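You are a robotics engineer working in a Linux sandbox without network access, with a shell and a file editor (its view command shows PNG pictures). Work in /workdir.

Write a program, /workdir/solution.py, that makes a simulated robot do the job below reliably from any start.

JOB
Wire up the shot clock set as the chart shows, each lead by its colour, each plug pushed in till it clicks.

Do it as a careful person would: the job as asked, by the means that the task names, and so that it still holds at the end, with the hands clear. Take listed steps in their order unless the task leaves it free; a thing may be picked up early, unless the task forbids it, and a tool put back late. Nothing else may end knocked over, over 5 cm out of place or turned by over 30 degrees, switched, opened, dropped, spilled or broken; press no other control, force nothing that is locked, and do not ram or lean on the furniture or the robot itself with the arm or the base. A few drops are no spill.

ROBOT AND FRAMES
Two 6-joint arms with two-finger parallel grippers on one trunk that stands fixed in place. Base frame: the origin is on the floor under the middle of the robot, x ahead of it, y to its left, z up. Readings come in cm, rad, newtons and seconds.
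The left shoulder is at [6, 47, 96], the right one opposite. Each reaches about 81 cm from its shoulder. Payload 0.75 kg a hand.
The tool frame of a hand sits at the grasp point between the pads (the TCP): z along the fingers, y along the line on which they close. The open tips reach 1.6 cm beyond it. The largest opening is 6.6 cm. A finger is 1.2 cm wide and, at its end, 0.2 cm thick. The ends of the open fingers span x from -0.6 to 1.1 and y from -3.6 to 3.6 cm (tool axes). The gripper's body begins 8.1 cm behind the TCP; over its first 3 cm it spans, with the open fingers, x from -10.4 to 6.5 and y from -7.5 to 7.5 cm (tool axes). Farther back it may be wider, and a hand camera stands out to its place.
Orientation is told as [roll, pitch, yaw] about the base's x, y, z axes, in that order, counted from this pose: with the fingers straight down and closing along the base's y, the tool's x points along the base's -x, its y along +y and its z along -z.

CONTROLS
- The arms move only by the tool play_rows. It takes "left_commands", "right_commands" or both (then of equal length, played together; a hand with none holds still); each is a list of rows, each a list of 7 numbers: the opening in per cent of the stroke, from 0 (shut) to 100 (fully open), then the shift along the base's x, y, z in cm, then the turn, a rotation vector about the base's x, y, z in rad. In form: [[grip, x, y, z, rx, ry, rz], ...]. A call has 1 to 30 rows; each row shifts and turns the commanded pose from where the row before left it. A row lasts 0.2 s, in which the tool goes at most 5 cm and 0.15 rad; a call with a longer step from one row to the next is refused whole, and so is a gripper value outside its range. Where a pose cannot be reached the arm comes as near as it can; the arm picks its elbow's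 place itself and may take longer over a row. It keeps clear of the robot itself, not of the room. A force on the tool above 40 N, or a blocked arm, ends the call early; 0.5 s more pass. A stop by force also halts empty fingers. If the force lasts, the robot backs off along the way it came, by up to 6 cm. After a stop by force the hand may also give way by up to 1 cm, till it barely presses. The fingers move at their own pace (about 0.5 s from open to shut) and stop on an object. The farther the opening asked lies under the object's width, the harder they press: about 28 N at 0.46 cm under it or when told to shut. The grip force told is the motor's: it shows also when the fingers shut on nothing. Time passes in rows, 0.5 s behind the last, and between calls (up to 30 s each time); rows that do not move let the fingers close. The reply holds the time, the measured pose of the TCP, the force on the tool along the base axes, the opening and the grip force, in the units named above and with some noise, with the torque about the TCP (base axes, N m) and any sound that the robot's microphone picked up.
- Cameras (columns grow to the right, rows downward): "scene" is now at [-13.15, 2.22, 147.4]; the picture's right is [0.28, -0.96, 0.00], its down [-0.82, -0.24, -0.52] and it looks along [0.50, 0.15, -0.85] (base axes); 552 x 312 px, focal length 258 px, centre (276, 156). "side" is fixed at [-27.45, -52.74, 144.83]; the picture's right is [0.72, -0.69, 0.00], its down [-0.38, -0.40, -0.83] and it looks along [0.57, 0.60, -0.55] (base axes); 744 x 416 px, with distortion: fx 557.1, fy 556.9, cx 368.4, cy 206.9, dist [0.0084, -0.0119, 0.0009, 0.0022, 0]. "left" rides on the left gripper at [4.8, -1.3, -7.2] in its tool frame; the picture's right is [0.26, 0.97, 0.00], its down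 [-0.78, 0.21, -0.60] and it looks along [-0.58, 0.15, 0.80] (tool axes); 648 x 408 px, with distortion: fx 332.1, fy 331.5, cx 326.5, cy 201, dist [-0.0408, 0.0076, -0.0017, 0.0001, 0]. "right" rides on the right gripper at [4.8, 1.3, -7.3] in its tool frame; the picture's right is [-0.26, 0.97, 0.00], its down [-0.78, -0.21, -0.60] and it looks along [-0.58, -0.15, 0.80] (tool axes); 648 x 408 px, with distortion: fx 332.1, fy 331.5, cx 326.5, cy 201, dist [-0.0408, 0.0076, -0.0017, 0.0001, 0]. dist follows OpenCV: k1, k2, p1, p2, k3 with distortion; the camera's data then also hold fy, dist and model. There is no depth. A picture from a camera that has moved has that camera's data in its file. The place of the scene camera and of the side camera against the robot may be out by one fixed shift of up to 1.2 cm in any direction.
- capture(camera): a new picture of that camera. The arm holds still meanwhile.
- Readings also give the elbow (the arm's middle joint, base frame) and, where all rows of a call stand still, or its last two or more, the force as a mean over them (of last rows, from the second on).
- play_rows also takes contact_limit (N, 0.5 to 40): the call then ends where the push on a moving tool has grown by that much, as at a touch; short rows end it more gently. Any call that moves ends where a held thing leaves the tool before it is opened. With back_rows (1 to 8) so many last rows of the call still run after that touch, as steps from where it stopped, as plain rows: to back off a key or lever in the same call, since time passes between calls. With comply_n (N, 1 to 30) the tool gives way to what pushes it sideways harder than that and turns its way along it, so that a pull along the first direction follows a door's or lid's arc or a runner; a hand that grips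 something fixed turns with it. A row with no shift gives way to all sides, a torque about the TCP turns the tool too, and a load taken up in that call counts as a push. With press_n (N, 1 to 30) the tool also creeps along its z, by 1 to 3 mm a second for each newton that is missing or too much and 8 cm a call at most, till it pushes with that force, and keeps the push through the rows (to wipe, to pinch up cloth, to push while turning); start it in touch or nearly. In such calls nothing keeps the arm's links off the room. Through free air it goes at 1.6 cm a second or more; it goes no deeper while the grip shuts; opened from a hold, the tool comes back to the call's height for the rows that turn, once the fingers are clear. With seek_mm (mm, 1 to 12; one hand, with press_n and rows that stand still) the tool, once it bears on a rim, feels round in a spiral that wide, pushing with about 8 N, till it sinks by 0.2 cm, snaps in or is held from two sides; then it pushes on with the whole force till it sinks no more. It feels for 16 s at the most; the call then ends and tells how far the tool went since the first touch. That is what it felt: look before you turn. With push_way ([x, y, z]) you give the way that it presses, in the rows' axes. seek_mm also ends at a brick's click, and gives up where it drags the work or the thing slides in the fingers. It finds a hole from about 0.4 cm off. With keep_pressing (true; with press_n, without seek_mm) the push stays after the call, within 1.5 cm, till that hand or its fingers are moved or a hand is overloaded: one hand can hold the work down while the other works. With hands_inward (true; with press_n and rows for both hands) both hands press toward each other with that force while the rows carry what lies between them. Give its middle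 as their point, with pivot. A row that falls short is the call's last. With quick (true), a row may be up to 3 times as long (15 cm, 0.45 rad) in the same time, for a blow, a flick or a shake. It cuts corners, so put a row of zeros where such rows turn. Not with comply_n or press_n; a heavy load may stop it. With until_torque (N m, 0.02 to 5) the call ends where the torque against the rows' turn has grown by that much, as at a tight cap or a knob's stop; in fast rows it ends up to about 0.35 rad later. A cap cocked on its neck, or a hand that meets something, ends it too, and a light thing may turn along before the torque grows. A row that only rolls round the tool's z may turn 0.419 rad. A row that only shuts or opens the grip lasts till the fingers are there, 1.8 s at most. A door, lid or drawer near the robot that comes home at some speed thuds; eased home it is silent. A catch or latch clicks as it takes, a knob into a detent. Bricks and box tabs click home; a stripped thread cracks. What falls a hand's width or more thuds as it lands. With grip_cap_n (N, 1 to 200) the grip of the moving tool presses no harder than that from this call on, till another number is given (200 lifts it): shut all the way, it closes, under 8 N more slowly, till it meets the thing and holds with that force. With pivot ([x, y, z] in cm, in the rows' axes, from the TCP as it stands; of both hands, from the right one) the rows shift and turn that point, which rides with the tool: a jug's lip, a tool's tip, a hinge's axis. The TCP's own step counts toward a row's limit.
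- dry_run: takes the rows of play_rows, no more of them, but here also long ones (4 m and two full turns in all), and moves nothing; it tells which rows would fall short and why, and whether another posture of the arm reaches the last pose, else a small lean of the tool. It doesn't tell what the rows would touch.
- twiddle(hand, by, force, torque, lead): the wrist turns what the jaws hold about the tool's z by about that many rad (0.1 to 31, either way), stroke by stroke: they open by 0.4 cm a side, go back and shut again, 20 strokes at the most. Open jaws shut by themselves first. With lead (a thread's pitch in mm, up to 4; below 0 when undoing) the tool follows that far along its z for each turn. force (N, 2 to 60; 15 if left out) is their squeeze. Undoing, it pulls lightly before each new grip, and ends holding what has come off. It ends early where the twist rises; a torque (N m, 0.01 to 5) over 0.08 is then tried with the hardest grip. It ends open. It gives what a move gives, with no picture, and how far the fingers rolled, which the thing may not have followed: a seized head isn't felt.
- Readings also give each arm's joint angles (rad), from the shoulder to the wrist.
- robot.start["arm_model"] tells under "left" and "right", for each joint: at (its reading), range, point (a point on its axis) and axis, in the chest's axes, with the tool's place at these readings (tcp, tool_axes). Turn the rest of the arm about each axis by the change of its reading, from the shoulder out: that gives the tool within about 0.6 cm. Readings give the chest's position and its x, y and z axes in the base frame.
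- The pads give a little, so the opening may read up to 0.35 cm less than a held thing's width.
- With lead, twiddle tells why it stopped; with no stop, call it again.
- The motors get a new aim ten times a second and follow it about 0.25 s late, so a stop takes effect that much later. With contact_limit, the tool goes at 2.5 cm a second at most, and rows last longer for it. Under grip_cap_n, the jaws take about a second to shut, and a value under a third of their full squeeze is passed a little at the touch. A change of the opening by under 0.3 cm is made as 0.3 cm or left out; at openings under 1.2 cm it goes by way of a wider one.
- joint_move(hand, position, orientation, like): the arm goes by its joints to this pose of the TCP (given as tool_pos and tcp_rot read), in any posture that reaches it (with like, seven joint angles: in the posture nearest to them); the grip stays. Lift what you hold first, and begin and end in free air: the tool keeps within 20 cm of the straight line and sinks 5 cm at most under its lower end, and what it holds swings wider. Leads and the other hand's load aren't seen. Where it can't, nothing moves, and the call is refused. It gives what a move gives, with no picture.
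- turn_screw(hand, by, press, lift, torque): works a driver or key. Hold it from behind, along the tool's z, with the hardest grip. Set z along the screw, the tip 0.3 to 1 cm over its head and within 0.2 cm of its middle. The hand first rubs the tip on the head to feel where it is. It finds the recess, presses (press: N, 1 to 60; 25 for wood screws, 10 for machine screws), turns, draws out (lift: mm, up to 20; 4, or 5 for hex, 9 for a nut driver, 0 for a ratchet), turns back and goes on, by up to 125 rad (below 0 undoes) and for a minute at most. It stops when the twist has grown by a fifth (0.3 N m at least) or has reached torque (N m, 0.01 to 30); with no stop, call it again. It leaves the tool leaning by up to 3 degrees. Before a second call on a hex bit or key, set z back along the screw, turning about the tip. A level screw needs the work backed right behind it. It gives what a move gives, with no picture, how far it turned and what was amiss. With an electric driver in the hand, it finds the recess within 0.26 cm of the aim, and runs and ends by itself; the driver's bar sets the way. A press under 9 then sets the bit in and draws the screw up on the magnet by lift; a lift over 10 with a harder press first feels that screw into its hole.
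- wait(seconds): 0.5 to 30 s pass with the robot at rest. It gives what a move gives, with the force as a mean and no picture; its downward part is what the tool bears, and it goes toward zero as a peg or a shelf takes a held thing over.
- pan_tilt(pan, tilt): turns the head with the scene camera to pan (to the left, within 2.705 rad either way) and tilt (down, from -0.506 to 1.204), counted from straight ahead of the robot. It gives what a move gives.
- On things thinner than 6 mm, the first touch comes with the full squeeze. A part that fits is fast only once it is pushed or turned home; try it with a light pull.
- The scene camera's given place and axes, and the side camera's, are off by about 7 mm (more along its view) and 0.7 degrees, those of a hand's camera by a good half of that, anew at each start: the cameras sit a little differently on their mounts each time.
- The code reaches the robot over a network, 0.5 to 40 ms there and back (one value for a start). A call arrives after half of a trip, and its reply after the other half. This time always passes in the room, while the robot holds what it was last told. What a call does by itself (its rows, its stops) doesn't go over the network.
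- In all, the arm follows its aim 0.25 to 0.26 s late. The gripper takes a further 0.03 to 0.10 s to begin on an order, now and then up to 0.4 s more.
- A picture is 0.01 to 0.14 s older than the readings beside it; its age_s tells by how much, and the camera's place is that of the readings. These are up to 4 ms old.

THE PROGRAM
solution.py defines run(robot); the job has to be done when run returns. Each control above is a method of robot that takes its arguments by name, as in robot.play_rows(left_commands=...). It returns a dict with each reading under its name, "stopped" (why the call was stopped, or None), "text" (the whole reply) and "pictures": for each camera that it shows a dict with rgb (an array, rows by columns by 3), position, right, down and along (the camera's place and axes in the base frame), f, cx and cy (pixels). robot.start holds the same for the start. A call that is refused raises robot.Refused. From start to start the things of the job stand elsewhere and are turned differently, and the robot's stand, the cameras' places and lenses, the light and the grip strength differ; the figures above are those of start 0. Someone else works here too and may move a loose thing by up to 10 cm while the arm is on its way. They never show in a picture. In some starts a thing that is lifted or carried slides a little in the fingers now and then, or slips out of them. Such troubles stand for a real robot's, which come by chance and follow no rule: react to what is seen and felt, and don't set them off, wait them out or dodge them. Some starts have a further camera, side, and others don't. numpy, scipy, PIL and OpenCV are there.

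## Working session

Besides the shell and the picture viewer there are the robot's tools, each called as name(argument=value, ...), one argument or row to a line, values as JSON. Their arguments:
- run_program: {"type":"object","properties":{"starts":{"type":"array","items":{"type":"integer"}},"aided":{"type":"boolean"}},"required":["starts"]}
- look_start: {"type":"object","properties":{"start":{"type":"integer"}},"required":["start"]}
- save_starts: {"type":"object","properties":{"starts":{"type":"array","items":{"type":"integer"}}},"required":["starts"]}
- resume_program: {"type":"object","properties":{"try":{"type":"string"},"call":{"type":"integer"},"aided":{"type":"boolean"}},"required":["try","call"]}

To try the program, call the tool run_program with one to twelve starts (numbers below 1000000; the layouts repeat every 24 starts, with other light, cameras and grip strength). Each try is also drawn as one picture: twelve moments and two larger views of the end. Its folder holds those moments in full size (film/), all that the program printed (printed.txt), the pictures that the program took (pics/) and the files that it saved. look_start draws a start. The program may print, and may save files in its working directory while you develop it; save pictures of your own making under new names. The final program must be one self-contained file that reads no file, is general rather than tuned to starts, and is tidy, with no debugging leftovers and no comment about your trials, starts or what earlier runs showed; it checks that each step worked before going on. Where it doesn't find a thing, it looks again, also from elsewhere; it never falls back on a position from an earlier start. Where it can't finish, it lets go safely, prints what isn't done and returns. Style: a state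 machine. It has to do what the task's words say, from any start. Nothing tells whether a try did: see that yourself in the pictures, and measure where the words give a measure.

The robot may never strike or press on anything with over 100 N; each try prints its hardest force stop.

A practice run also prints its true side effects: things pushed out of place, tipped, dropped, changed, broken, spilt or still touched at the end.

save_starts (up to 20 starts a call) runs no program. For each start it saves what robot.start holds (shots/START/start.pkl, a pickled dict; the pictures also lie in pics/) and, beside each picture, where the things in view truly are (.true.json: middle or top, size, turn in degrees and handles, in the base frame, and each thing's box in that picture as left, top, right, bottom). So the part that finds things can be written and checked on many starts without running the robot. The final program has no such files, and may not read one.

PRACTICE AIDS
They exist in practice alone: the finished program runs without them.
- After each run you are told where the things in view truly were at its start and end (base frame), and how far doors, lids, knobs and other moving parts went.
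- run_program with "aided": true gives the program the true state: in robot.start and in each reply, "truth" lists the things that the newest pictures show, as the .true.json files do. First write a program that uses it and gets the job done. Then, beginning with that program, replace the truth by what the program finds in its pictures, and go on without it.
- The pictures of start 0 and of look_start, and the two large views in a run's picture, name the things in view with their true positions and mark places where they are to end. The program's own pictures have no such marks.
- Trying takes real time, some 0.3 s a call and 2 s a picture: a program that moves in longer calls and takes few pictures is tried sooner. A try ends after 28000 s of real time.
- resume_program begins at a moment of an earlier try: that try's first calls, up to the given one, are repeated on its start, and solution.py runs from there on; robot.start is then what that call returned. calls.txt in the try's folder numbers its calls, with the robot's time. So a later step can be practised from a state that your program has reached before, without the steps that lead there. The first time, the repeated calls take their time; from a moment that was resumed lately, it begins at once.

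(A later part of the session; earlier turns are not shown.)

```bash
cd /workdir && ls -la . src dev runs runs/006_start3 && wc -l src/* dev/* && cat src/10_geometry.py src/20_camera.py
```

```text
.:
total 72
drwxr-xr-x  9 agent agent  4096 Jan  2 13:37 .
drwxr-xr-x 22 root  root   4096 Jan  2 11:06 ..
drwxr-xr-x  2 agent agent  4096 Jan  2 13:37 __pycache__
drwxr-xr-x  2 agent agent  4096 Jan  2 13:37 dev
drwxr-xr-x  2 agent agent  4096 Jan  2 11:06 pics
drwxr-xr-x 13 agent agent  4096 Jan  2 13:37 runs
drwxr-xr-x 42 agent agent  4096 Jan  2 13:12 shots
-rw-r--r--  1 agent agent 33297 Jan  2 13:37 solution.py
drwxr-xr-x  2 agent agent  4096 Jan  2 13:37 src
drwxr-xr-x  3 agent agent  4096 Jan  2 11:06 start0

dev:
total 144268
drwxr-xr-x 2 agent agent      4096 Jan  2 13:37 .
drwxr-xr-x 9 agent agent      4096 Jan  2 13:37 ..
-rw-r--r-- 1 agent agent    991321 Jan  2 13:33 a.png
-rw-r--r-- 1 agent agent   3196082 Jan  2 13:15 b.png
-rw-r--r-- 1 agent agent 120723800 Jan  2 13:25 ba.pkl
-rw-r--r-- 1 agent agent      2369 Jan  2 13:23 ba.py
-rw-r--r-- 1 agent agent      1342 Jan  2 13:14 base.py
-rwxr-xr-x 1 agent agent        95 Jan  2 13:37 build.sh
-rw-r--r-- 1 agent agent      1558 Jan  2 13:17 cam.py
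-rw-r--r-- 1 agent agent       768 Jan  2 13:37 debug.py
-rw-r--r-- 1 agent agent      2698 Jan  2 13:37 exp1.py
-rw-r--r-- 1 agent agent      6879 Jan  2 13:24 face.py
-rw-r--r-- 1 agent agent      3448 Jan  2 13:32 fing.py
-rw-r--r-- 1 agent agent       597 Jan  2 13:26 fr.py
-rw-r--r-- 1 agent agent      1003 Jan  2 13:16 geo.py
-rw-r--r-- 1 agent agent       938 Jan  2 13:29 grip.py
-rw-r--r-- 1 agent agent      2185 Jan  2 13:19 kin.py
-rw-r--r-- 1 agent agent      1624 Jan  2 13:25 km.py
-rw-r--r-- 1 agent agent      1015 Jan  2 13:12 m.py
-rw-r--r-- 1 agent agent       742 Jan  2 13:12 m2.py
-rw-r--r-- 1 agent agent       623 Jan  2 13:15 mont.py
-rw-r--r-- 1 agent agent    187482 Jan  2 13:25 res.pkl
-rw-r--r-- 1 agent agent   2677405 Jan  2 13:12 scene0.png
-rw-r--r-- 1 agent agent   2741751 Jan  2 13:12 scene1.png
-rw-r--r-- 1 agent agent   2669898 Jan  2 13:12 scene2.png
-rw-r--r-- 1 agent agent   2740224 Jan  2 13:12 scene3.png
-rw-r--r-- 1 agent agent   2866700 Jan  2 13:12 side0.png
-rw-r--r-- 1 agent agent   2927349 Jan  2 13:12 side1.png
-rw-r--r-- 1 agent agent   2947275 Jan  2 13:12 side2.png
-rw-r--r-- 1 agent agent   2959468 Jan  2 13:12 side3.png
-rw-r--r-- 1 agent agent       599 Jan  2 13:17 t1.py

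runs:
total 52
drwxr-xr-x 13 agent agent 4096 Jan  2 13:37 .
drwxr-xr-x  9 agent agent 4096 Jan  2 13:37 ..
drwxr-xr-x  4 agent agent 4096 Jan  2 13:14 003_start3
drwxr-xr-x  4 agent agent 4096 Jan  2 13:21 004_start1
drwxr-xr-x  4 agent agent 4096 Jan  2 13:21 004_start10
drwxr-xr-x  4 agent agent 4096 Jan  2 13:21 004_start16
drwxr-xr-x  4 agent agent 4096 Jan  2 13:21 004_start3
drwxr-xr-x  4 agent agent 4096 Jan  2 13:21 004_start7
drwxr-xr-x  4 agent agent 4096 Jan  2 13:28 005_start29
drwxr-xr-x  4 agent agent 4096 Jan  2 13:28 005_start3
drwxr-xr-x  4 agent agent 4096 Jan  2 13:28 005_start32
drwxr-xr-x  4 agent agent 4096 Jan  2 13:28 005_start37
drwxr-xr-x  4 agent agent 4096 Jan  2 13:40 006_start3

runs/006_start3:
total 14052
drwxr-xr-x  4 agent agent     4096 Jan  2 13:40 .
drwxr-xr-x 13 agent agent     4096 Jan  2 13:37 ..
-rw-r--r--  1 agent agent 12885468 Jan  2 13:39 calls.pkl
-rw-r--r--  1 agent agent     2375 Jan  1  1970 calls.txt
drwxr-xr-x  2 agent agent     4096 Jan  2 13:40 film
-rw-r--r--  1 agent agent  1438698 Jan  1  1970 film.png
-rw-r--r--  1 agent agent     3614 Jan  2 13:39 log.txt
drwxr-xr-x  2 agent agent     4096 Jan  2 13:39 pics
-rw-r--r--  1 agent agent        0 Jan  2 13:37 printed.txt
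-rw-r--r--  1 agent agent    33297 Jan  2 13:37 solution.py

src:
total 44
drwxr-xr-x 2 agent agent  4096 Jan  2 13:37 .
drwxr-xr-x 9 agent agent  4096 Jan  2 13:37 ..
-rw-r--r-- 1 agent agent  3848 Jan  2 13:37 10_geometry.py
-rw-r--r-- 1 agent agent  6419 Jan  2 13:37 20_camera.py
-rw-r--r-- 1 agent agent 11166 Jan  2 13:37 30_face.py
-rw-r--r-- 1 agent agent   757 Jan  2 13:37 40_plug.py
-rw-r--r-- 1 agent agent  7641 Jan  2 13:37 50_arm.py
      117 src/10_geometry.py
      123 src/20_camera.py
      211 src/30_face.py
       16 src/40_plug.py
      160 src/50_arm.py
     6520 dev/a.png
    13349 dev/b.png
   740754 dev/ba.pkl
       47 dev/ba.py
       22 dev/base.py
        2 dev/build.sh
       27 dev/cam.py
       21 dev/debug.py
       32 dev/exp1.py
      106 dev/face.py
       56 dev/fing.py
       11 dev/fr.py
       19 dev/geo.py
       15 dev/grip.py
       43 dev/kin.py
       28 dev/km.py
       16 dev/m.py
       17 dev/m2.py
       12 dev/mont.py
      704 dev/res.pkl
     9287 dev/scene0.png
     9573 dev/scene1.png
     9786 dev/scene2.png
     9516 dev/scene3.png
    10035 dev/side0.png
     9454 dev/side1.png
     9950 dev/side2.png
     9056 dev/side3.png
       12 dev/t1.py
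   839097 total
"""Wires up the shot clock set: seven plugs, each into the socket that the chart gives it.

The hand cameras do all fine work. The printed labels on the set calibrate both arms as they go,
and a model of the plug is fitted to the pictures, on the table and in the fingers.
Lengths are in cm, poses are 4 x 4 matrices, and angles are in rad unless they say degrees.
"""
from dataclasses import dataclass

import cv2
import numpy as np
from scipy.ndimage import map_coordinates
from scipy.optimize import least_squares
from scipy.spatial.transform import Rotation

# ---------------------------------------------------------------------------- the set and its chart
# The set's frame: x = 0 is the front of the devices and x goes into them, y runs to the left from
# the middle of their board, z is the height over the floor.

TABLE_Z = 73.0
BOARD_Z = 74.0
SOCKET_Z = 77.6
LABEL_Z = 75.815
SOCKETS = {  # name: (y, label, width of the label)
    "horn INPUT": (33.0, "INPUT", 3.89),
    "clock HORN": (21.5, "HORN", 3.93),
    "clock INPUT": (12.5, "INPUT", 3.89),
    "console ARROW": (2.5, "ARROW", 3.89),
    "console DATA": (-3.5, "DATA", 3.72),
    "console CLOCK": (-9.5, "CLOCK", 3.915),
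    "console SWITCH": (-15.5, "SWITCH", 3.88),
    "arrow INPUT": (-30.0, "INPUT", 3.89),
}
DEVICES = {  # name: (low corner, high corner)
    "horn": ((0, 27.5, TABLE_Z), (9, 38.5, 85.5)),
    "clock": ((0, 9, TABLE_Z), (9, 25, 87.5)),
    "console": ((0, -19, TABLE_Z), (9.5, 6, 81)),
    "arrow": ((0, -38, TABLE_Z), (9, -22, 85.5)),
    "board": ((-1.2, -40, TABLE_Z), (10.8, 40, BOARD_Z)),
}

# A plug's frame: x runs toward the tip, from the shoulder where the pin leaves the barrel.
# Each part is a list of (x, radius).
PIN = [(0.0, 0.3175), (2.85, 0.3175), (3.0, 0.18)]
BARREL = [(0.0, 0.757), (-2.75, 0.757), (-3.0, 0.54)]
BOOT = [(-3.0, 0.42), (-4.0, 0.29)]
PIN_LENGTH = PIN[-1][0]
PLUG_RADIUS = 0.7


# ---------------------------------------------------------------------------- poses

def turn(vector):
    return cv2.Rodrigues(np.asarray(vector, float))[0]


def turn_vector(matrix):
    return Rotation.from_matrix(matrix).as_rotvec()


def pose(position=(0, 0, 0), axes=np.eye(3)):
    result = np.eye(4)
    result[:3, :3], result[:3, 3] = axes, position
    return result


def apply(frame, points):
    return np.asarray(points, float) @ frame[:3, :3].T + frame[:3, 3]


def inverse(frame):
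    return pose(-frame[:3, :3].T @ frame[:3, 3], frame[:3, :3].T)


def nudged(frame, step):
    """The frame shifted by step[:3] and turned about its own origin by step[3:]."""
    return pose(frame[:3, 3] + step[:3], turn(step[3:]) @ frame[:3, :3])


def shifted(frame, shift):
    return pose(frame[:3, 3] + shift, frame[:3, :3])


def difference(goal, frame):
    """The step for which nudged(frame, step) is the goal."""
    return np.r_[goal[:3, 3] - frame[:3, 3], turn_vector(goal[:3, :3] @ frame[:3, :3].T)]


def heading(yaw, pitch=0.0, roll=0.0):
    """Axes from degrees; a positive pitch lowers x."""
    return Rotation.from_euler("xyz", [roll, pitch, yaw], degrees=True).as_matrix()


def yaw_of(frame):
    return float(np.degrees(np.arctan2(frame[1, 0], frame[0, 0])))


def unit(vectors):
    return vectors / (np.linalg.norm(vectors, axis=-1, keepdims=True) + 1e-12)


def cross_matrix(v):
    return np.array([[0, -v[2], v[1]], [v[2], 0, -v[0]], [-v[1], v[0], 0]])


def soften(errors, knee=2.0):
    """Residuals whose squares grow only slowly past the knee, so that outliers count for little."""
    return np.sign(errors) * knee * np.sqrt(np.log1p((errors / knee) ** 2))


FINGERS_DOWN = np.diag([-1.0, 1.0, -1.0])


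def hand_axes(yaw, tilt, roll=0.0):
    """The tool's axes for a camera that looks toward yaw, with the fingertips tilted that way."""
    return heading(yaw, 0, roll) @ heading(0, -tilt) @ FINGERS_DOWN


# ---------------------------------------------------------------------------- pictures

class View:
    """A picture with its lens and the pose of its camera."""

    def __init__(self, picture):
        self.rgb = np.asarray(picture["rgb"], np.float32)
        axes = np.array([picture["right"], picture["down"], picture["along"]], float).T
        self.pose = pose(picture["position"], Rotation.from_matrix(axes).as_matrix())
        self.focal = np.array([picture["f"], picture.get("fy", picture["f"])], float)
        self.centre = np.array([picture["cx"], picture["cy"]], float)
        self.dist = np.array(picture.get("dist", np.zeros(5)), float)
        self.size = np.array(self.rgb.shape[1::-1])

    def project(self, points, camera=None):
        """Pixels of points; camera is the camera's pose in the frame of the points."""
        camera = self.pose if camera is None else camera
        local = (np.asarray(points, float) - camera[:3, 3]) @ camera[:3, :3]
        depth = np.maximum(local[..., 2], 0.05)
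        x, y = local[..., 0] / depth, local[..., 1] / depth
        k1, k2, p1, p2, k3 = self.dist
        r2 = np.minimum(x * x + y * y, 3.0)
        gain = 1 + r2 * (k1 + r2 * (k2 + r2 * k3))
        bent = np.stack([x * gain + 2 * p1 * x * y + p2 * (r2 + 2 * x * x),
                         y * gain + 2 * p2 * x * y + p1 * (r2 + 2 * y * y)], -1)
        return bent * self.focal + self.centre

    def rays(self, pixels, camera=None):
        camera = self.pose if camera is None else camera
        lens = np.array([[self.focal[0], 0, self.centre[0]], [0, self.focal[1], self.centre[1]], [0, 0, 1]])
        flat = cv2.undistortPoints(np.asarray(pixels, float).reshape(-1, 1, 2), lens, self.dist)[:, 0]
        return np.c_[flat, np.ones(len(flat))] @ camera[:3, :3].T

    def at_height(self, pixels, z):
        """Where the pixels' rays meet the level z; far away for rays that do not."""
        rays, eye = self.rays(pixels), self.pose[:3, 3]
        return eye + rays * ((z - eye[2]) / np.minimum(rays[:, 2], -1e-3))[:, None]

    def holds(self, pixels, margin=2):
        return np.all((pixels >= margin) & (pixels <= self.size - 1 - margin), axis=-1)

    def outline(self, solids, camera=None, grow=0):
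        """A mask of the convex solids, each given by its corners."""
        camera = self.pose if camera is None else camera
        mask = np.zeros(self.rgb.shape[:2], np.uint8)
        for corners in solids:
            corners = np.asarray(corners, float)
            depth = (corners - camera[:3, 3]) @ camera[:3, 2] - 1.0
            cuts = [a + (b - a) * da / (da - db) for a, da in zip(corners, depth) if da > 0
                    for b, db in zip(corners, depth) if db <= 0]
            ahead = np.array([*corners[depth > 0], *cuts])
            if len(ahead) >= 3:
                hull = cv2.convexHull(self.project(ahead, camera).round().astype(np.int32))
                cv2.fillConvexPoly(mask, hull, 1)
        return cv2.dilate(mask, np.ones((2 * grow + 1,) * 2, np.uint8)) > 0


def sample(image, pixels):
    return map_coordinates(image, [pixels[..., 1], pixels[..., 0]], order=1, mode="nearest")


def box_corners(low, high):
    return np.array([(x, y, z) for x in (low[0], high[0]) for y in (low[1], high[1]) for z in (low[2], high[2])], float)


def summit(before, top, after):
    """How far a parabola's summit lies from the middle one of three values."""
    return 0.5 * (before - after) / np.minimum(before - 2 * top + after, -1e-9)


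def find_edges(image, pixels, normals, reach, least):
    """The steepest fall of the image along each normal, within reach: its pixel, and whether there is one."""
    steps = np.arange(-reach - 1.0, reach + 1.1, 0.5)
    profiles = sample(image, pixels[:, None] + steps[:, None] * normals[:, None])
    falls, steps = profiles[:, :-4] - profiles[:, 4:], steps[2:-2]
    best = np.argmax(falls * (1 - 0.3 * (steps / reach) ** 2), axis=1)
    inner, rows = best.clip(1, len(steps) - 2), np.arange(len(best))
    fine = summit(falls[rows, inner - 1], falls[rows, inner], falls[rows, inner + 1]).clip(-1, 1)
    found = (best == inner) & (falls[rows, inner] > least)
    return pixels + (steps[inner] + 0.5 * fine)[:, None] * normals, found


# ---------------------------------------------------------------------------- the fingers in the picture

# Edges of one finger that show against the table, as (from, to, samples); y counts from the pad.
FINGER_EDGES = [((-1.80, 0.438, -3.0), (-0.195, 0.0, 1.6), 14),
                ((-0.195, 0.0, 1.6), (0.805, 0.0, 1.6), 6),
                ((0.805, 0.17, 1.6), (1.53, 1.734, -2.0), 14)]
FINGERTIP = np.array([0.305, 0.0, 1.6])
FINGER_SOLID = np.array([(-0.195, 0, 1.6), (0.805, 0, 1.6), (-0.195, 0.17, 1.6), (0.805, 0.17, 1.6),
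                         (-2.7, 0.65, -5.5), (2.35, 0.6, -4.3), (-2.4, 2.6, -4.5), (2.1, 2.6, -3.8),
                         (2.75, 0.65, -5.3), (2.75, 2.7, -5.3)])


def finger_solids(opening):
    return [(FINGER_SOLID + (0, opening / 2, 0)) * (1, side, 1) for side in (-1, 1)]


def fit_mount(views, opening, nominal):
    """The hand camera's pose in the tool frame, from the open fingers' outline, or None."""
    points, along = [], []
    for side in (-1, 1):
        for start, end, count in FINGER_EDGES:
            line = (np.linspace(start, end, count + 2)[1:-1] + (0, opening / 2, 0)) * (1, side, 1)
            points += list(line)
            along += [side * (line[1] - line[0])] * count
    points, along = np.array(points), np.array(along)
    shades = [-np.minimum(cv2.GaussianBlur(view.rgb.mean(2), (0, 0), 0.8), 150) for view in views]
    project, step = views[0].project, np.zeros(6)
    for reach in (36, 24, 12, 6, 4):
        pixels = project(points, nudged(nominal, step))
        normals = unit(project(points + 0.1 * along, nudged(nominal, step)) - pixels)[:, ::-1] * (1, -1)
        edges = [find_edges(shade, pixels, normals, reach, 15) for shade in shades]

        def misses(trial):
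            seen = project(points, nudged(nominal, trial))
            return np.concatenate([((seen - edge) * normals).sum(1)[found] for edge, found in edges])

        spread = np.repeat([0.3, 0.004], 3)
        step = least_squares(lambda trial: np.r_[soften(misses(trial) * 10 / reach, 1.0), trial / spread], step).x
    return nudged(nominal, step) if np.sum(np.abs(misses(step)) < 1) > 0.6 * len(points) else None
```

```bash
cd /workdir && cat src/30_face.py src/40_plug.py
```

```text
# ---------------------------------------------------------------------------- the labelled front of the set

def arc(x, y, rx, ry, first, last):
    return [(x + rx * np.cos(a), y + ry * np.sin(a)) for a in np.radians(np.linspace(first, last, 13))]


GLYPHS = {  # letter: (advance, strokes) in hundredths of the type size
    "A": (72, [[(9, 0), (36, 66), (63, 0)], [(20, 23), (52, 23)]]),
    "C": (72, [arc(39, 34, 27.5, 29.5, 35, 325)]),
    "D": (72, [[(14, 6), (14, 63), *arc(35, 34.5, 27, 28.5, 90, -90), (14, 6)]]),
    "H": (72, [[(14, 0), (14, 69)], [(58, 0), (58, 69)], [(14, 35), (58, 35)]]),
    "I": (28, [[(14, 0), (14, 69)]]),
    "K": (72, [[(14, 0), (14, 69)], [(60, 69), (14, 24)], [(32, 39), (63, 0)]]),
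    "L": (61, [[(14, 69), (14, 6), (58, 6)]]),
    "N": (72, [[(13, 0), (13, 69), (59, 0), (59, 69)]]),
    "O": (78, [arc(39, 34, 27.5, 29.5, 0, 360)]),
    "P": (67, [[(14, 0), (14, 63), *arc(39, 46.5, 17, 16.5, 90, -90), (14, 30)]]),
    "R": (72, [[(14, 0), (14, 63), *arc(43, 47.5, 17, 15.5, 90, -90), (14, 32)], [(42, 32), (62, 0)]]),
    "S": (67, [arc(33, 50, 20, 14, 15, 260) + arc(34, 20, 22, 15, 80, -170)]),
    "T": (61, [[(1, 63), (60, 63)], [(30.5, 63), (30.5, 0)]]),
    "U": (72, [[(13, 69), *arc(36, 27, 22.5, 22, 180, 360), (58.5, 69)]]),
    "W": (94, [[(7, 69), (26, 2), (47, 67), (68, 2), (87, 69)]]),
}


class Front:
    """A drawing of the sockets' rings and labels, and the search for them in a picture."""

    CELL = 0.04
    LEFT, TOP = 43.0, 84.0
    SHAPE = (360, 2100)

    def __init__(self):
        fine = 4
        cell = self.CELL / fine
        canvas = np.zeros(np.multiply(self.SHAPE, fine), np.uint8)
        self.marks = []  # (y, z, half width, half height) of each ring and letter

        def cells(y, z):
            return np.stack([self.LEFT - y, self.TOP - z], -1) / cell + (fine - 1) / 2

        def stroke(y, z, width):
            line = np.round(16 * cells(y, z)).astype(np.int32)
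            cv2.polylines(canvas, [line], False, 255, round(width / cell), cv2.LINE_AA, 4)

        for middle, word, width in SOCKETS.values():
            advances = [GLYPHS[letter][0] - 7.4 * (word[i:i + 2] in ("AT", "TA")) for i, letter in enumerate(word)]
            size, left = width / sum(advances), middle + 0.02 + width / 2
            for letter, advance in zip(word, advances):
                for line in map(np.array, GLYPHS[letter][1]):
                    stroke(left - size * line[:, 0], LABEL_Z + size * (line[:, 1] - 34.5), 13 * size)
                self.marks.append((left - size * advance / 2, LABEL_Z, 0.55, 0.7))
                left -= size * advance
            (first, top), (last, foot) = cells(middle + np.array([2.5, -2.5]),
                                               LABEL_Z + size * np.array([35, -35])).round().astype(int)
            canvas[:top, first:last] = canvas[foot:, first:last] = 0
            angles = np.linspace(0, 2 * np.pi, 41)
            stroke(middle + 0.41 * np.cos(angles), SOCKET_Z + 0.41 * np.sin(angles), 0.07)
            self.marks.append((middle, SOCKET_Z, 0.6, 0.6))
        drawing = cv2.resize(canvas, self.SHAPE[::-1], interpolation=cv2.INTER_AREA).astype(np.float32)
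        self.drawings = {blur: cv2.GaussianBlur(drawing, (0, 0), blur) for blur in (1.0, 1.5, 2.5)}
        rows, columns = np.indices(self.SHAPE)
        self.grid = np.stack([0 * rows, self.LEFT - self.CELL * columns, self.TOP - self.CELL * rows], -1)
        self.grain = np.random.default_rng(0).random(self.SHAPE, np.float32)

    def ink(self, view, camera, hidden):
        """The thin light strokes of the picture, laid flat on the front; camera is in the set's frame."""
        pixels = view.project(self.grid, camera).astype(np.float32)
        flat = cv2.remap(view.rgb[..., 1:].mean(2), pixels, None, cv2.INTER_CUBIC, borderMode=cv2.BORDER_REPLICATE)
        shown = cv2.remap((~hidden).astype(np.uint8), pixels, None, cv2.INTER_NEAREST)
        strokes = cv2.morphologyEx(cv2.GaussianBlur(flat, (0, 0), 0.7), cv2.MORPH_TOPHAT, np.ones((11, 11), np.uint8))
        return strokes * shown + self.grain

    def match(self, ink, blur, mark, reach):
        """How well a patch of the drawing fits within reach, and the point where it fits best."""
        y, z, half_width, half_height = mark
        column, row = round((self.LEFT - y) / self.CELL), round((self.TOP - z) / self.CELL)
        wide, high, reach = (int(length / self.CELL) for length in (half_width, half_height, reach))
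        top, left = max(row - high - reach, 0), max(column - wide - reach, 0)
        window = ink[top:row + high + reach + 1, left:column + wide + reach + 1]
        if window.max() < 7:
            return 0.0, None
        patch = self.drawings[blur][row - high:row + high + 1, column - wide:column + wide + 1]
        fits = cv2.matchTemplate(window, patch, cv2.TM_CCOEFF_NORMED)
        i, j = np.unravel_index(fits.argmax(), fits.shape)
        if not (0 < i < fits.shape[0] - 1 and 0 < j < fits.shape[1] - 1):
            return 0.0, None
        across = left + wide - column + j + summit(*fits[i, j - 1:j + 2])
        down = top + high - row + i + summit(*fits[i - 1:i + 2, j])
        return fits[i, j], (0.0, y - across * self.CELL, z - down * self.CELL)

    def locate(self, view, camera, spread, hidden):
        """Corrects the camera's pose in the set's frame, which is known with the covariance spread.

        Gives (step, its covariance, the marks that were seen) or None.
        """
        weigh = np.linalg.cholesky(np.linalg.inv(spread)).T

        def solve(points, pixels, noise, step):
            def misses(trial):
                return view.project(points, nudged(camera, trial)) - pixels

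            fit = least_squares(lambda trial: np.r_[soften(misses(trial).ravel() / noise), weigh @ trial], step)
            return fit.x, np.linalg.inv(fit.jac.T @ fit.jac), np.linalg.norm(misses(fit.x), axis=1) < 3 * noise

        def refine(step):
            for reach, blur, least, noise in ((0.5, 1.5, 0.6, 1.2), (0.3, 1.0, 0.7, 0.5), (0.2, 1.0, 0.7, 0.3)):
                guess = nudged(camera, step)
                ink = self.ink(view, guess, hidden)
                pairs = [((0.0, *mark[:2]), point) for mark in self.marks
                         for fit, point in [self.match(ink, blur, mark, reach)] if fit > least]
                if not pairs:
                    return None
                points, seen = np.array(pairs).transpose(1, 0, 2)
                step, covariance, good = solve(points, view.project(seen, guess), noise, step)
            return (step, covariance, points[good]) if good.any() else None

        best = refine(np.zeros(6))
        if best is None or len(best[2]) < 5:
            ink = cv2.GaussianBlur(self.ink(view, camera, hidden), (0, 0), 2.2)
            words = [(middle, LABEL_Z + 0.65, 2.2, 1.7) for middle, _, _ in SOCKETS.values()]
            hits = sorted(((*self.match(ink, 2.5, word, 4.5), word) for word in words), key=lambda hit: -hit[0])
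            for fit, point, word in hits[:3]:
                if fit > 0.45:
                    step = solve(np.array([(0.0, *word[:2])]), view.project([point], camera), 0.5, np.zeros(6))[0]
                    other = refine(step)
                    if other is not None and len(other[2]) > max(4, 0 if best is None else len(best[2])):
                        best = other
        return best


class Survey:
    """A Kalman filter for the pose of the set and for the offsets of both arms' joints."""

    SET_SPREAD = np.array([2.0, 2.5, 0.15, 0.004, 0.012, 0.06])
    JOINT_SPREAD = np.radians([0.8, 0.7, 0.6, 2.5, 2.0, 2.5])
    VIEW_SPREAD = np.repeat([0.06, 0.005], 3)
    DRIFT = np.r_[0.01, 0.01, 0, 0, 0, 0.0002, np.tile(JOINT_SPREAD / 40, 2)]
    JOINTS = {"left": slice(6, 12), "right": slice(12, 18)}

    def __init__(self):
        self.front = Front()
        self.frame = np.eye(4)
        self.offsets = {side: np.zeros(6) for side in self.JOINTS}
        self.covariance = np.diag(np.r_[self.SET_SPREAD, self.JOINT_SPREAD, self.JOINT_SPREAD] ** 2)

    def restart(self, frame):
        """Takes a rough pose of the set and forgets the one known before."""
        self.frame = frame
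        self.covariance[:6] = self.covariance[:, :6] = 0
        self.covariance[:6, :6] = np.diag(self.SET_SPREAD ** 2)

    def observe(self, arm, view, hidden, fewest=4):
        """Learns from the labels in a hand camera's view and corrects its pose. Gives the marks seen."""
        tool, jacobian = arm.chain.jacobian(view.joints + self.offsets[arm.side])
        eye = (tool @ arm.mount)[:3, 3]

        def lever(origin):
            return np.block([[np.eye(3), -cross_matrix(eye - origin)], [np.zeros((3, 3)), np.eye(3)]])

        into_set = np.kron(np.eye(2), self.frame[:3, :3].T)
        pivot = apply(self.frame, (0, 0, SOCKET_Z))
        effect = np.zeros((6, 18))
        effect[:, :6] = -into_set @ lever(pivot)
        effect[:, self.JOINTS[arm.side]] = into_set @ lever(tool[:3, 3]) @ jacobian
        play = into_set @ lever(tool[:3, 3]) * self.VIEW_SPREAD
        self.covariance += np.diag(self.DRIFT ** 2)
        spread = effect @ self.covariance @ effect.T + play @ play.T
        camera = inverse(self.frame) @ tool @ arm.mount
        found = self.front.locate(view, camera, spread, hidden)
        if found is None or len(found[2]) < fewest:
            return np.zeros((0, 3))
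        step, covariance, marks = found
        gain = self.covariance @ effect.T @ np.linalg.inv(spread)
        change = gain @ step
        self.covariance -= gain @ (spread - covariance) @ gain.T
        self.frame = nudged(shifted(self.frame, pivot - self.frame[:3, 3]), change[:6]) @ pose((0, 0, -SOCKET_Z))
        for side, joints in self.JOINTS.items():
            self.offsets[side] += change[joints]
        view.pose = self.frame @ nudged(camera, step)
        return marks

    def socket(self, name):
        """The pose of a plug that is fully in that socket."""
        return self.frame @ pose((0, SOCKETS[name][0], SOCKET_Z))


def find_horn(view):
    """A rough pose of the set, from the red horn in the head camera's view, or None."""
    red = (colour_score(view.rgb, "red") > 0.5).astype(np.uint8)
    red = cv2.morphologyEx(red, cv2.MORPH_OPEN, np.ones((3, 3), np.uint8))
    count, labels, stats, _ = cv2.connectedComponentsWithStats(red)
    corners = box_corners((0, 27.5, BOARD_Z), DEVICES["horn"][1])
    best, best_miss = None, 3.0
    for label in range(1, count):
        left, top, width, height, _ = stats[label]
        seen = np.array([left, top, left + width, top + height]) - 0.5
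        middle = view.at_height([(seen[:2] + seen[2:]) / 2], corners[:, 2].mean())[0]
        if not (30 < middle[0] < 90 and abs(middle[1]) < 70):
            continue

        def misses(place):
            pixels = view.project(corners + (*place, 0))
            return np.r_[pixels.min(0), pixels.max(0)] - seen

        fit = least_squares(misses, (middle - corners.mean(0))[:2])
        if np.abs(fit.fun).mean() < best_miss:
            best, best_miss = pose((*fit.x, 0)), np.abs(fit.fun).mean()
    return best


# ---------------------------------------------------------------------------- plugs in the picture

def colour_score(rgb, colour):
    """About 1 where a pixel has a lead's colour, about 0 on wood and on dark things."""
    red, green, blue = np.moveaxis(cv2.GaussianBlur(rgb, (0, 0), 0.7), -1, 0)
    if colour == "red":
        score = ((red - np.maximum(green, blue)) / (red + 12) - 0.25) / 0.3
    elif colour == "blue":
        score = ((blue - red) / (blue + 15) - 0.15) / 0.35
    elif colour == "yellow":
        score = ((np.minimum(green, red) - blue) / (green + 10) - 0.45) / 0.3 * np.clip((green / (red + 1) - 0.55) / 0.15, 0, 1)
    else:
        score = (np.minimum(np.minimum(red, green), blue) - 100) / 90
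    return np.clip(score, 0, 1)
```

```bash
cd /workdir && cat src/50_arm.py dev/exp1.py dev/debug.py dev/build.sh dev/mont.py
```

```text
# ---------------------------------------------------------------------------- the arms

class Chain:
    """The kinematics of one arm."""

    def __init__(self, model, chest):
        moving = [i for i, axis in enumerate(model["axis"]) if np.any(axis)]
        self.moving = moving
        self.zero = np.array(model["at"])[moving]
        self.limits = np.array(model["range"])[moving]
        self.points = np.array(model["point"])[moving] + chest
        self.axes = unit(np.array(model["axis"])[moving])
        self.tool = pose(np.add(model["tcp"], chest), Rotation.from_matrix(np.transpose(model["tool_axes"])).as_matrix())

    def jacobian(self, joints):
        """The tool's pose, and its step per rad of each joint."""
        frame, axes, points = np.eye(4), [], []
        for axis, point, angle in zip(self.axes, self.points, joints - self.zero):
            axes.append(frame[:3, :3] @ axis)
            points.append(apply(frame, point))
            rotation = turn(axis * angle)
            frame = frame @ pose(point - rotation @ point, rotation)
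        tool = frame @ self.tool
        return tool, np.vstack([np.cross(axes, tool[:3, 3] - np.array(points)).T, np.transpose(axes)])

    def forward(self, joints):
        return self.jacobian(joints)[0]

    def solve(self, goal, joints):
        """The joints near the given ones that bring the tool to the goal, and whether they do."""
        weights = np.repeat([1.0, 20.0], 3)
        for _ in range(30):
            tool, jacobian = self.jacobian(joints)
            miss = difference(goal, tool) * weights
            if np.abs(miss).max() < 0.002:
                return joints, True
            jacobian = jacobian * weights[:, None]
            step = np.linalg.solve(jacobian.T @ jacobian + 0.02 * np.eye(6), jacobian.T @ miss)
            joints = joints + step * min(1.0, 0.4 / np.abs(step).max())
        return joints, False


class Arm:
    """One arm. Its goals and its pose are true ones: the joints' offsets and friction are allowed for."""

    STROKE = 6.6
    FRICTION = np.radians([0.1, 0.85, 0.65, 0.35, 0.35, 0.35])  # how far each joint trails its aim

    def __init__(self, robot, side, survey):
        self.robot, self.side, self.survey = robot, side, survey
        self.chain = Chain(robot.start["arm_model"][side], np.array(robot.start["chest position"]))
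        self.read(robot.start)
        self.aim = self.joints.copy()   # the joints of the commanded pose
        self.bias = np.zeros(6)         # the middle of the band in which the joints rest, from the aim
        self.grip = 100.0
        self.nominal_mount = inverse(self.chain.forward(self.joints)) @ View(robot.start["pictures"][side]).pose
        self.mount = self.nominal_mount

    def read(self, reply):
        axes = Rotation.from_euler("xyz", reply[self.side + "_tcp_rot"]).as_matrix() @ FINGERS_DOWN
        told = np.array(reply[self.side + "_joint angles"])[self.chain.moving]
        self.joints = self.chain.solve(pose(reply[self.side + "_tool_pos"], axes), told)[0]
        self.opening = reply[self.side + "_gripper_width"]
        self.force = np.array(reply[self.side + "_force"])
        self.reply = reply

    @property
    def offsets(self):
        return self.survey.offsets[self.side]

    @property
    def tool(self):
        return self.chain.forward(self.joints + self.offsets)

    def look(self):
        view = View(self.robot.capture(camera=self.side)["pictures"][self.side])
        self.joints = view.joints = self.chain.solve(view.pose @ inverse(self.nominal_mount), self.joints)[0]
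        view.pose = self.tool @ self.mount
        view.fingers = view.outline(finger_solids(self.opening), self.mount, grow=2)
        return view

    def play(self, steps, **options):
        rows = [[self.grip, *map(float, step)] for step in steps]
        self.read(self.robot.play_rows(**{self.side + "_commands": rows}, **options))
        return self.reply

    def set_opening(self, opening, **options):
        self.grip = float(np.clip(100 * opening / self.STROKE, 0, 100))
        return self.play(np.zeros((2, 6)), **options)

    def steer(self, aims, speed):
        """Moves the commanded pose in straight lines through the poses of these joints."""
        steps, here, before = [], self.chain.forward(self.aim), self.joints
        for there in map(self.chain.forward, aims):
            step = difference(there, here)
            count = int(np.ceil(max(np.linalg.norm(step[:3]) / speed, np.linalg.norm(step[3:]) / 0.13, 1e-6)))
            steps += [step / count] * count
            here = there
        steps.append(np.zeros(6))
        for first in range(0, len(steps), 30):
            if self.play(steps[first:first + 30])["stopped"]:
                self.aim = self.joints + self.bias
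                return False
        self.aim = aims[-1]
        return True

    def trace(self, goals, joints=None):
        """The joints at each goal, reached in straight lines, or None if the way is not feasible."""
        joints = self.joints + self.offsets if joints is None else joints
        here, result = self.chain.forward(joints), []
        for goal in goals:
            step = difference(goal, here)
            count = int(np.ceil(max(np.linalg.norm(step[:3]) / 3, np.linalg.norm(step[3:]) / 0.15, 1e-6)))
            for part in np.linspace(0, 1, count + 1)[1:]:
                before = joints
                joints, reached = self.chain.solve(nudged(here, step * part), joints)
                if not reached:
                    return None
            result.append((joints - self.offsets, joints - before))
            here = goal
        return result

    def move(self, *goals, speed=3.0):
        """Goes in straight lines through the goals. False if it was stopped or cannot get there."""
        way = self.trace(goals)
        if way is None:
            return False
        before = self.joints
        sense = np.tanh(way[-1][1] / 0.004)
        aims = [joints + self.bias for joints, _ in way]
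        aims[-1] = aims[-1] + sense * self.FRICTION
        if not self.steer(aims, speed):
            return False
        self.learn(before, sense)
        return True

    def learn(self, before, sense):
        """A joint that has just slid one way rests at that end of its band."""
        slid = (self.joints - before) * sense > 0.002
        self.bias = np.where(slid, self.aim - self.joints - sense * self.FRICTION, self.bias)

    def settle(self, goal, within, point=FINGERTIP, tries=5):
        """Corrects joint by joint till that point of the tool is within so much of its goal."""
        for _ in range(tries):
            miss = np.linalg.norm(apply(goal, point) - apply(self.tool, point))
            if miss < within and np.linalg.norm(difference(goal, self.tool)[3:]) < 0.015:
                return True
            wanted = self.chain.solve(goal, self.joints + self.offsets)[0] - self.offsets
            lever = np.linalg.norm(self.chain.jacobian(wanted)[1][:3], axis=0) + 5
            error, before = wanted - self.joints, self.joints
            sense = np.sign(error) * (np.abs(error) * lever > within / 3)
            aim = np.where(sense == 0, self.aim, wanted + self.bias + sense * self.FRICTION)
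            if not self.steer([aim], 3.0):
                return False
            stuck = (sense != 0) & (np.abs(self.joints - before) < 0.3 * np.abs(error))
            self.learn(before, sense)
            self.bias = self.bias + stuck * sense * np.maximum(np.abs(error), 0.25 * self.FRICTION)
        return np.linalg.norm(apply(goal, point) - apply(self.tool, point)) < within


def run(robot):
    sv=Survey(); L=Arm(robot,'left',sv); R=Arm(robot,'right',sv)
    R.move(pose((34,-34,100),hand_axes(0,0))); L.move(pose((30,48,104),hand_axes(0,0)))
    robot.pan_tilt(pan=0.1,tilt=0.85)
    v=View(robot.capture(camera='scene')['pictures']['scene']); f=find_horn(v); dbg('horn',f[:3,3]); sv.restart(f)
    for A,p in ((L,(32,40,94)),(R,(32,-20,94))):
        A.move(pose(p,hand_axes(0,-15))); v=A.look(); m=fit_mount([v],A.opening,A.nominal_mount); dbg('mount',None if m is None else difference(m,A.nominal_mount)); A.mount=m
    def obs(A):
        v=A.look(); b=v.pose.copy(); k=sv.observe(A,v,v.fingers); d=difference(v.pose@inverse(A.mount),b@inverse(A.mount))
        dbg(A.side,len(k),'innov',d[:3],np.degrees(d[3:]),'set',sv.frame[:3,3],round(yaw_of(sv.frame),2),'off',np.degrees(A.offsets),'sd',np.degrees(np.sqrt(np.diag(sv.covariance)[sv.JOINTS[A.side]])))
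    for A,views in ((L,[(-15,29,93,0,5),(-11,27,82,0,28),(-11,12,83,15,25),(-13,6,88,-15,10),(-9,20,80,-10,30)]),(R,[(-15,-16,93,0,5),(-11,-7,82,0,28),(-11,-22,83,-15,25),(-13,-8,88,25,10),(-9,-12,80,10,30)])):
        for x,y,z,yaw,t in views:
            g=sv.frame@pose((x,y,z),hand_axes(yaw,t)); A.move(g); e0=difference(g,A.tool); t0=A.reply['time_s']
            ok=A.settle(g,.05); e1=difference(g,A.tool); dbg('   move',e0[:3],np.degrees(e0[3:]),'settle',ok,e1[:3],np.degrees(e1[3:]),round(A.reply['time_s']-t0,1)); obs(A)
        A.move(pose((32,30 if A is L else -30,95),hand_axes(0,0)))
    L.move(pose((32,30,96),hand_axes(0,-30))); v=L.look()
    T=[t for t in robot.capture(camera='left')['truth'] if t['name']=='red plug']; dbg(T)
    t=max(T,key=lambda t:t['centre'][0]); yaw=90+(t['yaw']+45)%90-45
    c=np.array(t['centre']); L.set_opening(2.8)
    lead=[x for x in robot.start['truth'] if x['name']=='red lead'][0]; end=min(lead['corners'],key=lambda p:np.linalg.norm(p-c)); a=unit(c-end); yaw=np.degrees(np.arctan2(a[1],a[0])); dbg('yaw',yaw)
    ax=hand_axes(yaw,30); gp=c-1.2*a; gp[2]=73.7
    g=pose(gp-ax@[.305,0,1.25],ax)
    L.move(shifted(g,[0,0,14]),shifted(g,[0,0,4]+2*-a)); L.look(); L.move(shifted(g,[0,0,1.5])); L.settle(shifted(g,[0,0,1.5]),.1); L.look()
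    L.move(g,speed=.7); dbg(difference(g,L.tool),L.force); L.settle(g,.07,tries=2); dbg(difference(g,L.tool),L.force); L.look()
    L.set_opening(0); dbg(L.opening,L.reply['left_grip_force'],L.force); L.look()
    L.move(shifted(g,[0,0,5])); L.look(); dbg(L.opening)
    hold=inverse(g)@pose(c+.5*a,heading(yaw))
    for d in (7,4.5,3.6):
        s=sv.socket('clock HORN')@pose((-d,0,0))@inverse(hold)
        if d==7: L.move(shifted(s,[-3,0,3]))
        L.move(s); L.settle(s,.05); obs(L)
    robot.capture(camera='side')


# ---- development only
import pickle as _pk, time as _tm
np.set_printoptions(precision=2, suppress=True, linewidth=200)
_LOG = open('log.txt', 'w')
def dbg(*a): print(*a, file=_LOG, flush=True)
class _Spy:
    def __init__(s, r): s.r = r; s.start = r.start; s.Refused = r.Refused; s.calls = []
    def __getattr__(s, n):
        def f(**k):
            d = getattr(s.r, n)(**k)
            e = dict(d)
            if 'pictures' in e: e['pictures'] = {c: {**p, 'rgb': cv2.imencode('.png', np.ascontiguousarray(p['rgb']))[1]} for c, p in e['pictures'].items()}
            s.calls.append((n, k, e)); return d
        return f
_run = run
def run(robot):
    spy = _Spy(robot)
    try: _run(spy)
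    finally: _pk.dump((robot.start, spy.calls), open('calls.pkl', 'wb'))
#!/bin/sh
cd /workdir; cat src/[1-8]*.py "$@" > solution.py; python3 -m py_compile solution.py
import sys,cv2,numpy as np
# usage: mont.py out cols scale flip files...
out,cols,sc,flip=sys.argv[1],int(sys.argv[2]),float(sys.argv[3]),int(sys.argv[4])
ims=[]
for f in sys.argv[5:]:
    p=cv2.imread(f)
    if flip and ('left' in f.split('/')[-1] or 'right' in f.split('/')[-1]): p=p[::-1,::-1].copy()
    p=cv2.resize(p,(int(648*sc),int(408*sc)),interpolation=cv2.INTER_CUBIC if sc>1 else cv2.INTER_AREA)
    cv2.putText(p,f.split('/')[-1][:-4],(5,15),0,0.5,(0,255,255),1)
    ims.append(p)
while len(ims)%cols: ims.append(ims[0]*0)
cv2.imwrite(out,np.vstack([np.hstack(ims[j:j+cols]) for j in range(0,len(ims),cols)]))
```

```bash
cd /workdir && ls runs/006_start3/pics/*.png | xargs -n1 basename | tr '\n' ' '; cat runs/006_start3/log.txt; P=runs/006_start3/pics; python3 dev/mont.py dev/a.png 3 1 1 $P/094_left.png $P/099_left.png $P/102_left.png $P/107_left.png $P/109_left.png $P/111_left.png $P/121_left.png $P/129_left.png $P/137_left.png
```

```text
000_left.png 000_right.png 000_scene.png 000_side.png 004_scene.png 006_left.png 008_right.png 016_left.png 024_left.png 032_left.png 040_left.png 048_left.png 058_right.png 066_right.png 074_right.png 082_right.png 090_right.png 094_left.png 095_left.png 099_left.png 102_left.png 107_left.png 109_left.png 111_left.png 121_left.png 129_left.png 137_left.png 138_side.png horn [52.44  7.69  0.  ]
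mount [ 0.07 -0.18 -0.3  -0.   -0.    0.  ]
mount [ 0.14  0.19  0.35 -0.   -0.   -0.  ]
   move [ 0.14 -0.18 -0.03] [-0.4   0.1   0.25] settle False [0.02 0.13 0.19] [ 0.29 -0.7  -0.26] 4.6
left 6 innov [-0.44  1.24 -0.12] [ 3.58  1.04 -2.63] set [51.78  7.08 -0.01] 3.46 off [ 0.03  0.12  0.06 -3.31  1.82 -1.15] sd [0.76 0.53 0.52 1.01 1.25 1.92]
   move [ 0.26 -0.3  -0.03] [-0.41 -0.05  0.4 ] settle False [-0.11  0.07  0.27] [ 0.36 -0.39 -0.84] 4.6
left 7 innov [-0.04  0.04 -0.08] [ 0.42  0.26 -0.75] set [51.52  6.64 -0.02] 2.55 off [-0.09  0.19  0.1  -2.98  1.69 -2.41] sd [0.74 0.41 0.5  0.3  0.31 1.04]
   move [0.34 0.   0.22] [-0.45 -0.76 -0.39] settle False [ 0.08 -0.08 -0.01] [0.3  0.3  0.54] 4.6
left 14 innov [-0.1   0.04 -0.04] [0.26 0.06 0.5 ] set [51.67  6.59 -0.05] 2.87 off [ 0.01  0.23  0.14 -2.97  1.85 -1.97] sd [0.73 0.3  0.41 0.25 0.23 0.66]
   move [-0.19  0.38  0.11] [ 0.25 -0.11  0.47] settle False [-0.04 -0.04 -0.05] [-0.12  0.11  0.69] 4.6
left 16 innov [-0.09  0.1  -0.07] [0.34 0.18 0.45] set [51.85  6.63 -0.08] 3.12 off [ 0.07  0.2   0.33 -3.08  1.93 -1.5 ] sd [0.73 0.29 0.39 0.23 0.21 0.48]
   move [ 0.18 -0.07  0.07] [-0.22  0.13 -0.35] settle False [-0.5   0.35 -0.53] [ 0.36  0.93 -0.13] 5.0
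left 10 innov [-0.04 -0.02 -0.07] [0.06 0.18 0.03] set [51.91  6.63 -0.08] 3.15 off [ 0.09  0.23  0.35 -3.12  1.89 -1.41] sd [0.73 0.29 0.37 0.21 0.17 0.42]
   move [-0.12 -0.07  0.53] [ 0.22  0.15 -0.13] settle False [-0.   -0.22 -0.37] [-0.87  0.21  0.57] 4.6
right 16 innov [-0.42  0.38 -0.08] [-0.06  0.04 -1.54] set [51.64  6.29 -0.09] 2.67 off [ 0.72  0.19 -0.15 -0.11  0.14  2.25] sd [0.37 0.39 0.53 0.64 0.82 0.74]
   move [0.06 0.22 0.34] [ 0.27  0.13 -0.22] settle False [-0.03 -0.35 -0.46] [-0.41 -0.16 -0.09] 4.6
right 15 innov [-0.02  0.07 -0.03] [-0.07 -0.16  0.33] set [51.73  6.35 -0.1 ] 2.76 off [ 0.78  0.22 -0.11 -0.3  -0.05  2.2 ] sd [0.22 0.32 0.48 0.32 0.44 0.52]
   move [ 0.02  0.26 -0.22] [0.05 0.41 0.89] settle False [0.33 0.25 0.2 ] [ 0.6  -0.68 -0.25] 4.6
right 9 innov [ 0.01 -0.02 -0.01] [-0.01  0.02  0.14] set [51.82  6.41 -0.11] 2.86 off [ 0.73  0.21 -0.05 -0.3  -0.2   2.05] sd [0.2  0.31 0.47 0.29 0.31 0.43]
   move [ 0.01 -0.55 -0.09] [-1.19  0.31 -0.53] settle False [0.05 0.28 0.52] [ 0.64  0.18 -0.3 ] 4.5
right 18 innov [-0.05  0.03 -0.01] [-0.06  0.04 -0.24] set [51.81  6.38 -0.13] 2.82 off [ 0.76  0.21 -0.02 -0.28 -0.16  2.2 ] sd [0.19 0.3  0.47 0.26 0.27 0.37]
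   move [-0.25  0.04 -0.13] [0.08 0.03 0.71] settle False [-0.22 -0.27 -0.42] [-0.42  0.19 -0.07] 4.8
right 16 innov [ 0.02 -0.03 -0.01] [-0.06  0.04 -0.11] set [51.82  6.38 -0.14] 2.83 off [ 0.74  0.23 -0.04 -0.24 -0.13  2.18] sd [0.18 0.29 0.45 0.23 0.24 0.35]
[{'name': 'red plug', 'centre': [30.3, 38.8, 73.7], 'size': [1.4, 1.4, 7.0], 'yaw': 21.0, 'tilt': 90, 'foot_top_z': [73.0, 74.4]}, {'name': 'red plug', 'centre': [34.2, 39.6, 73.7], 'size': [1.4, 1.4, 7.0], 'yaw': 24.0, 'tilt': 90, 'foot_top_z': [73.0, 74.4]}]
yaw 102.33908727832612
[-0.11  0.07 -0.04 -0.    0.   -0.  ] [-6.   3.3  6. ]
[-0.27  0.23 -0.42  0.    0.01 -0.01] [-1.6  0.6 -7.4]
1.32 33.0 [ 1.1 -0.1 -1. ]
1.32
left 0 innov [0. 0. 0.] [0. 0. 0.] set [51.82  6.38 -0.14] 2.83 off [ 0.49  0.39  0.2  -3.17  1.9  -1.35] sd [0.22 0.27 0.36 0.26 0.21 0.42]
left 6 innov [ 0.01 -0.01 -0.01] [ 0.07  0.01 -0.02] set [51.82  6.39 -0.13] 2.83 off [ 0.5   0.41  0.19 -3.19  1.91 -1.35] sd [0.22 0.26 0.35 0.25 0.19 0.4 ]
left 9 innov [-0.04 -0.03 -0.02] [0.07 0.06 0.11] set [51.81  6.4  -0.14] 2.82 off [ 0.53  0.42  0.19 -3.18  1.92 -1.3 ] sd [0.22 0.25 0.34 0.24 0.18 0.38]
```

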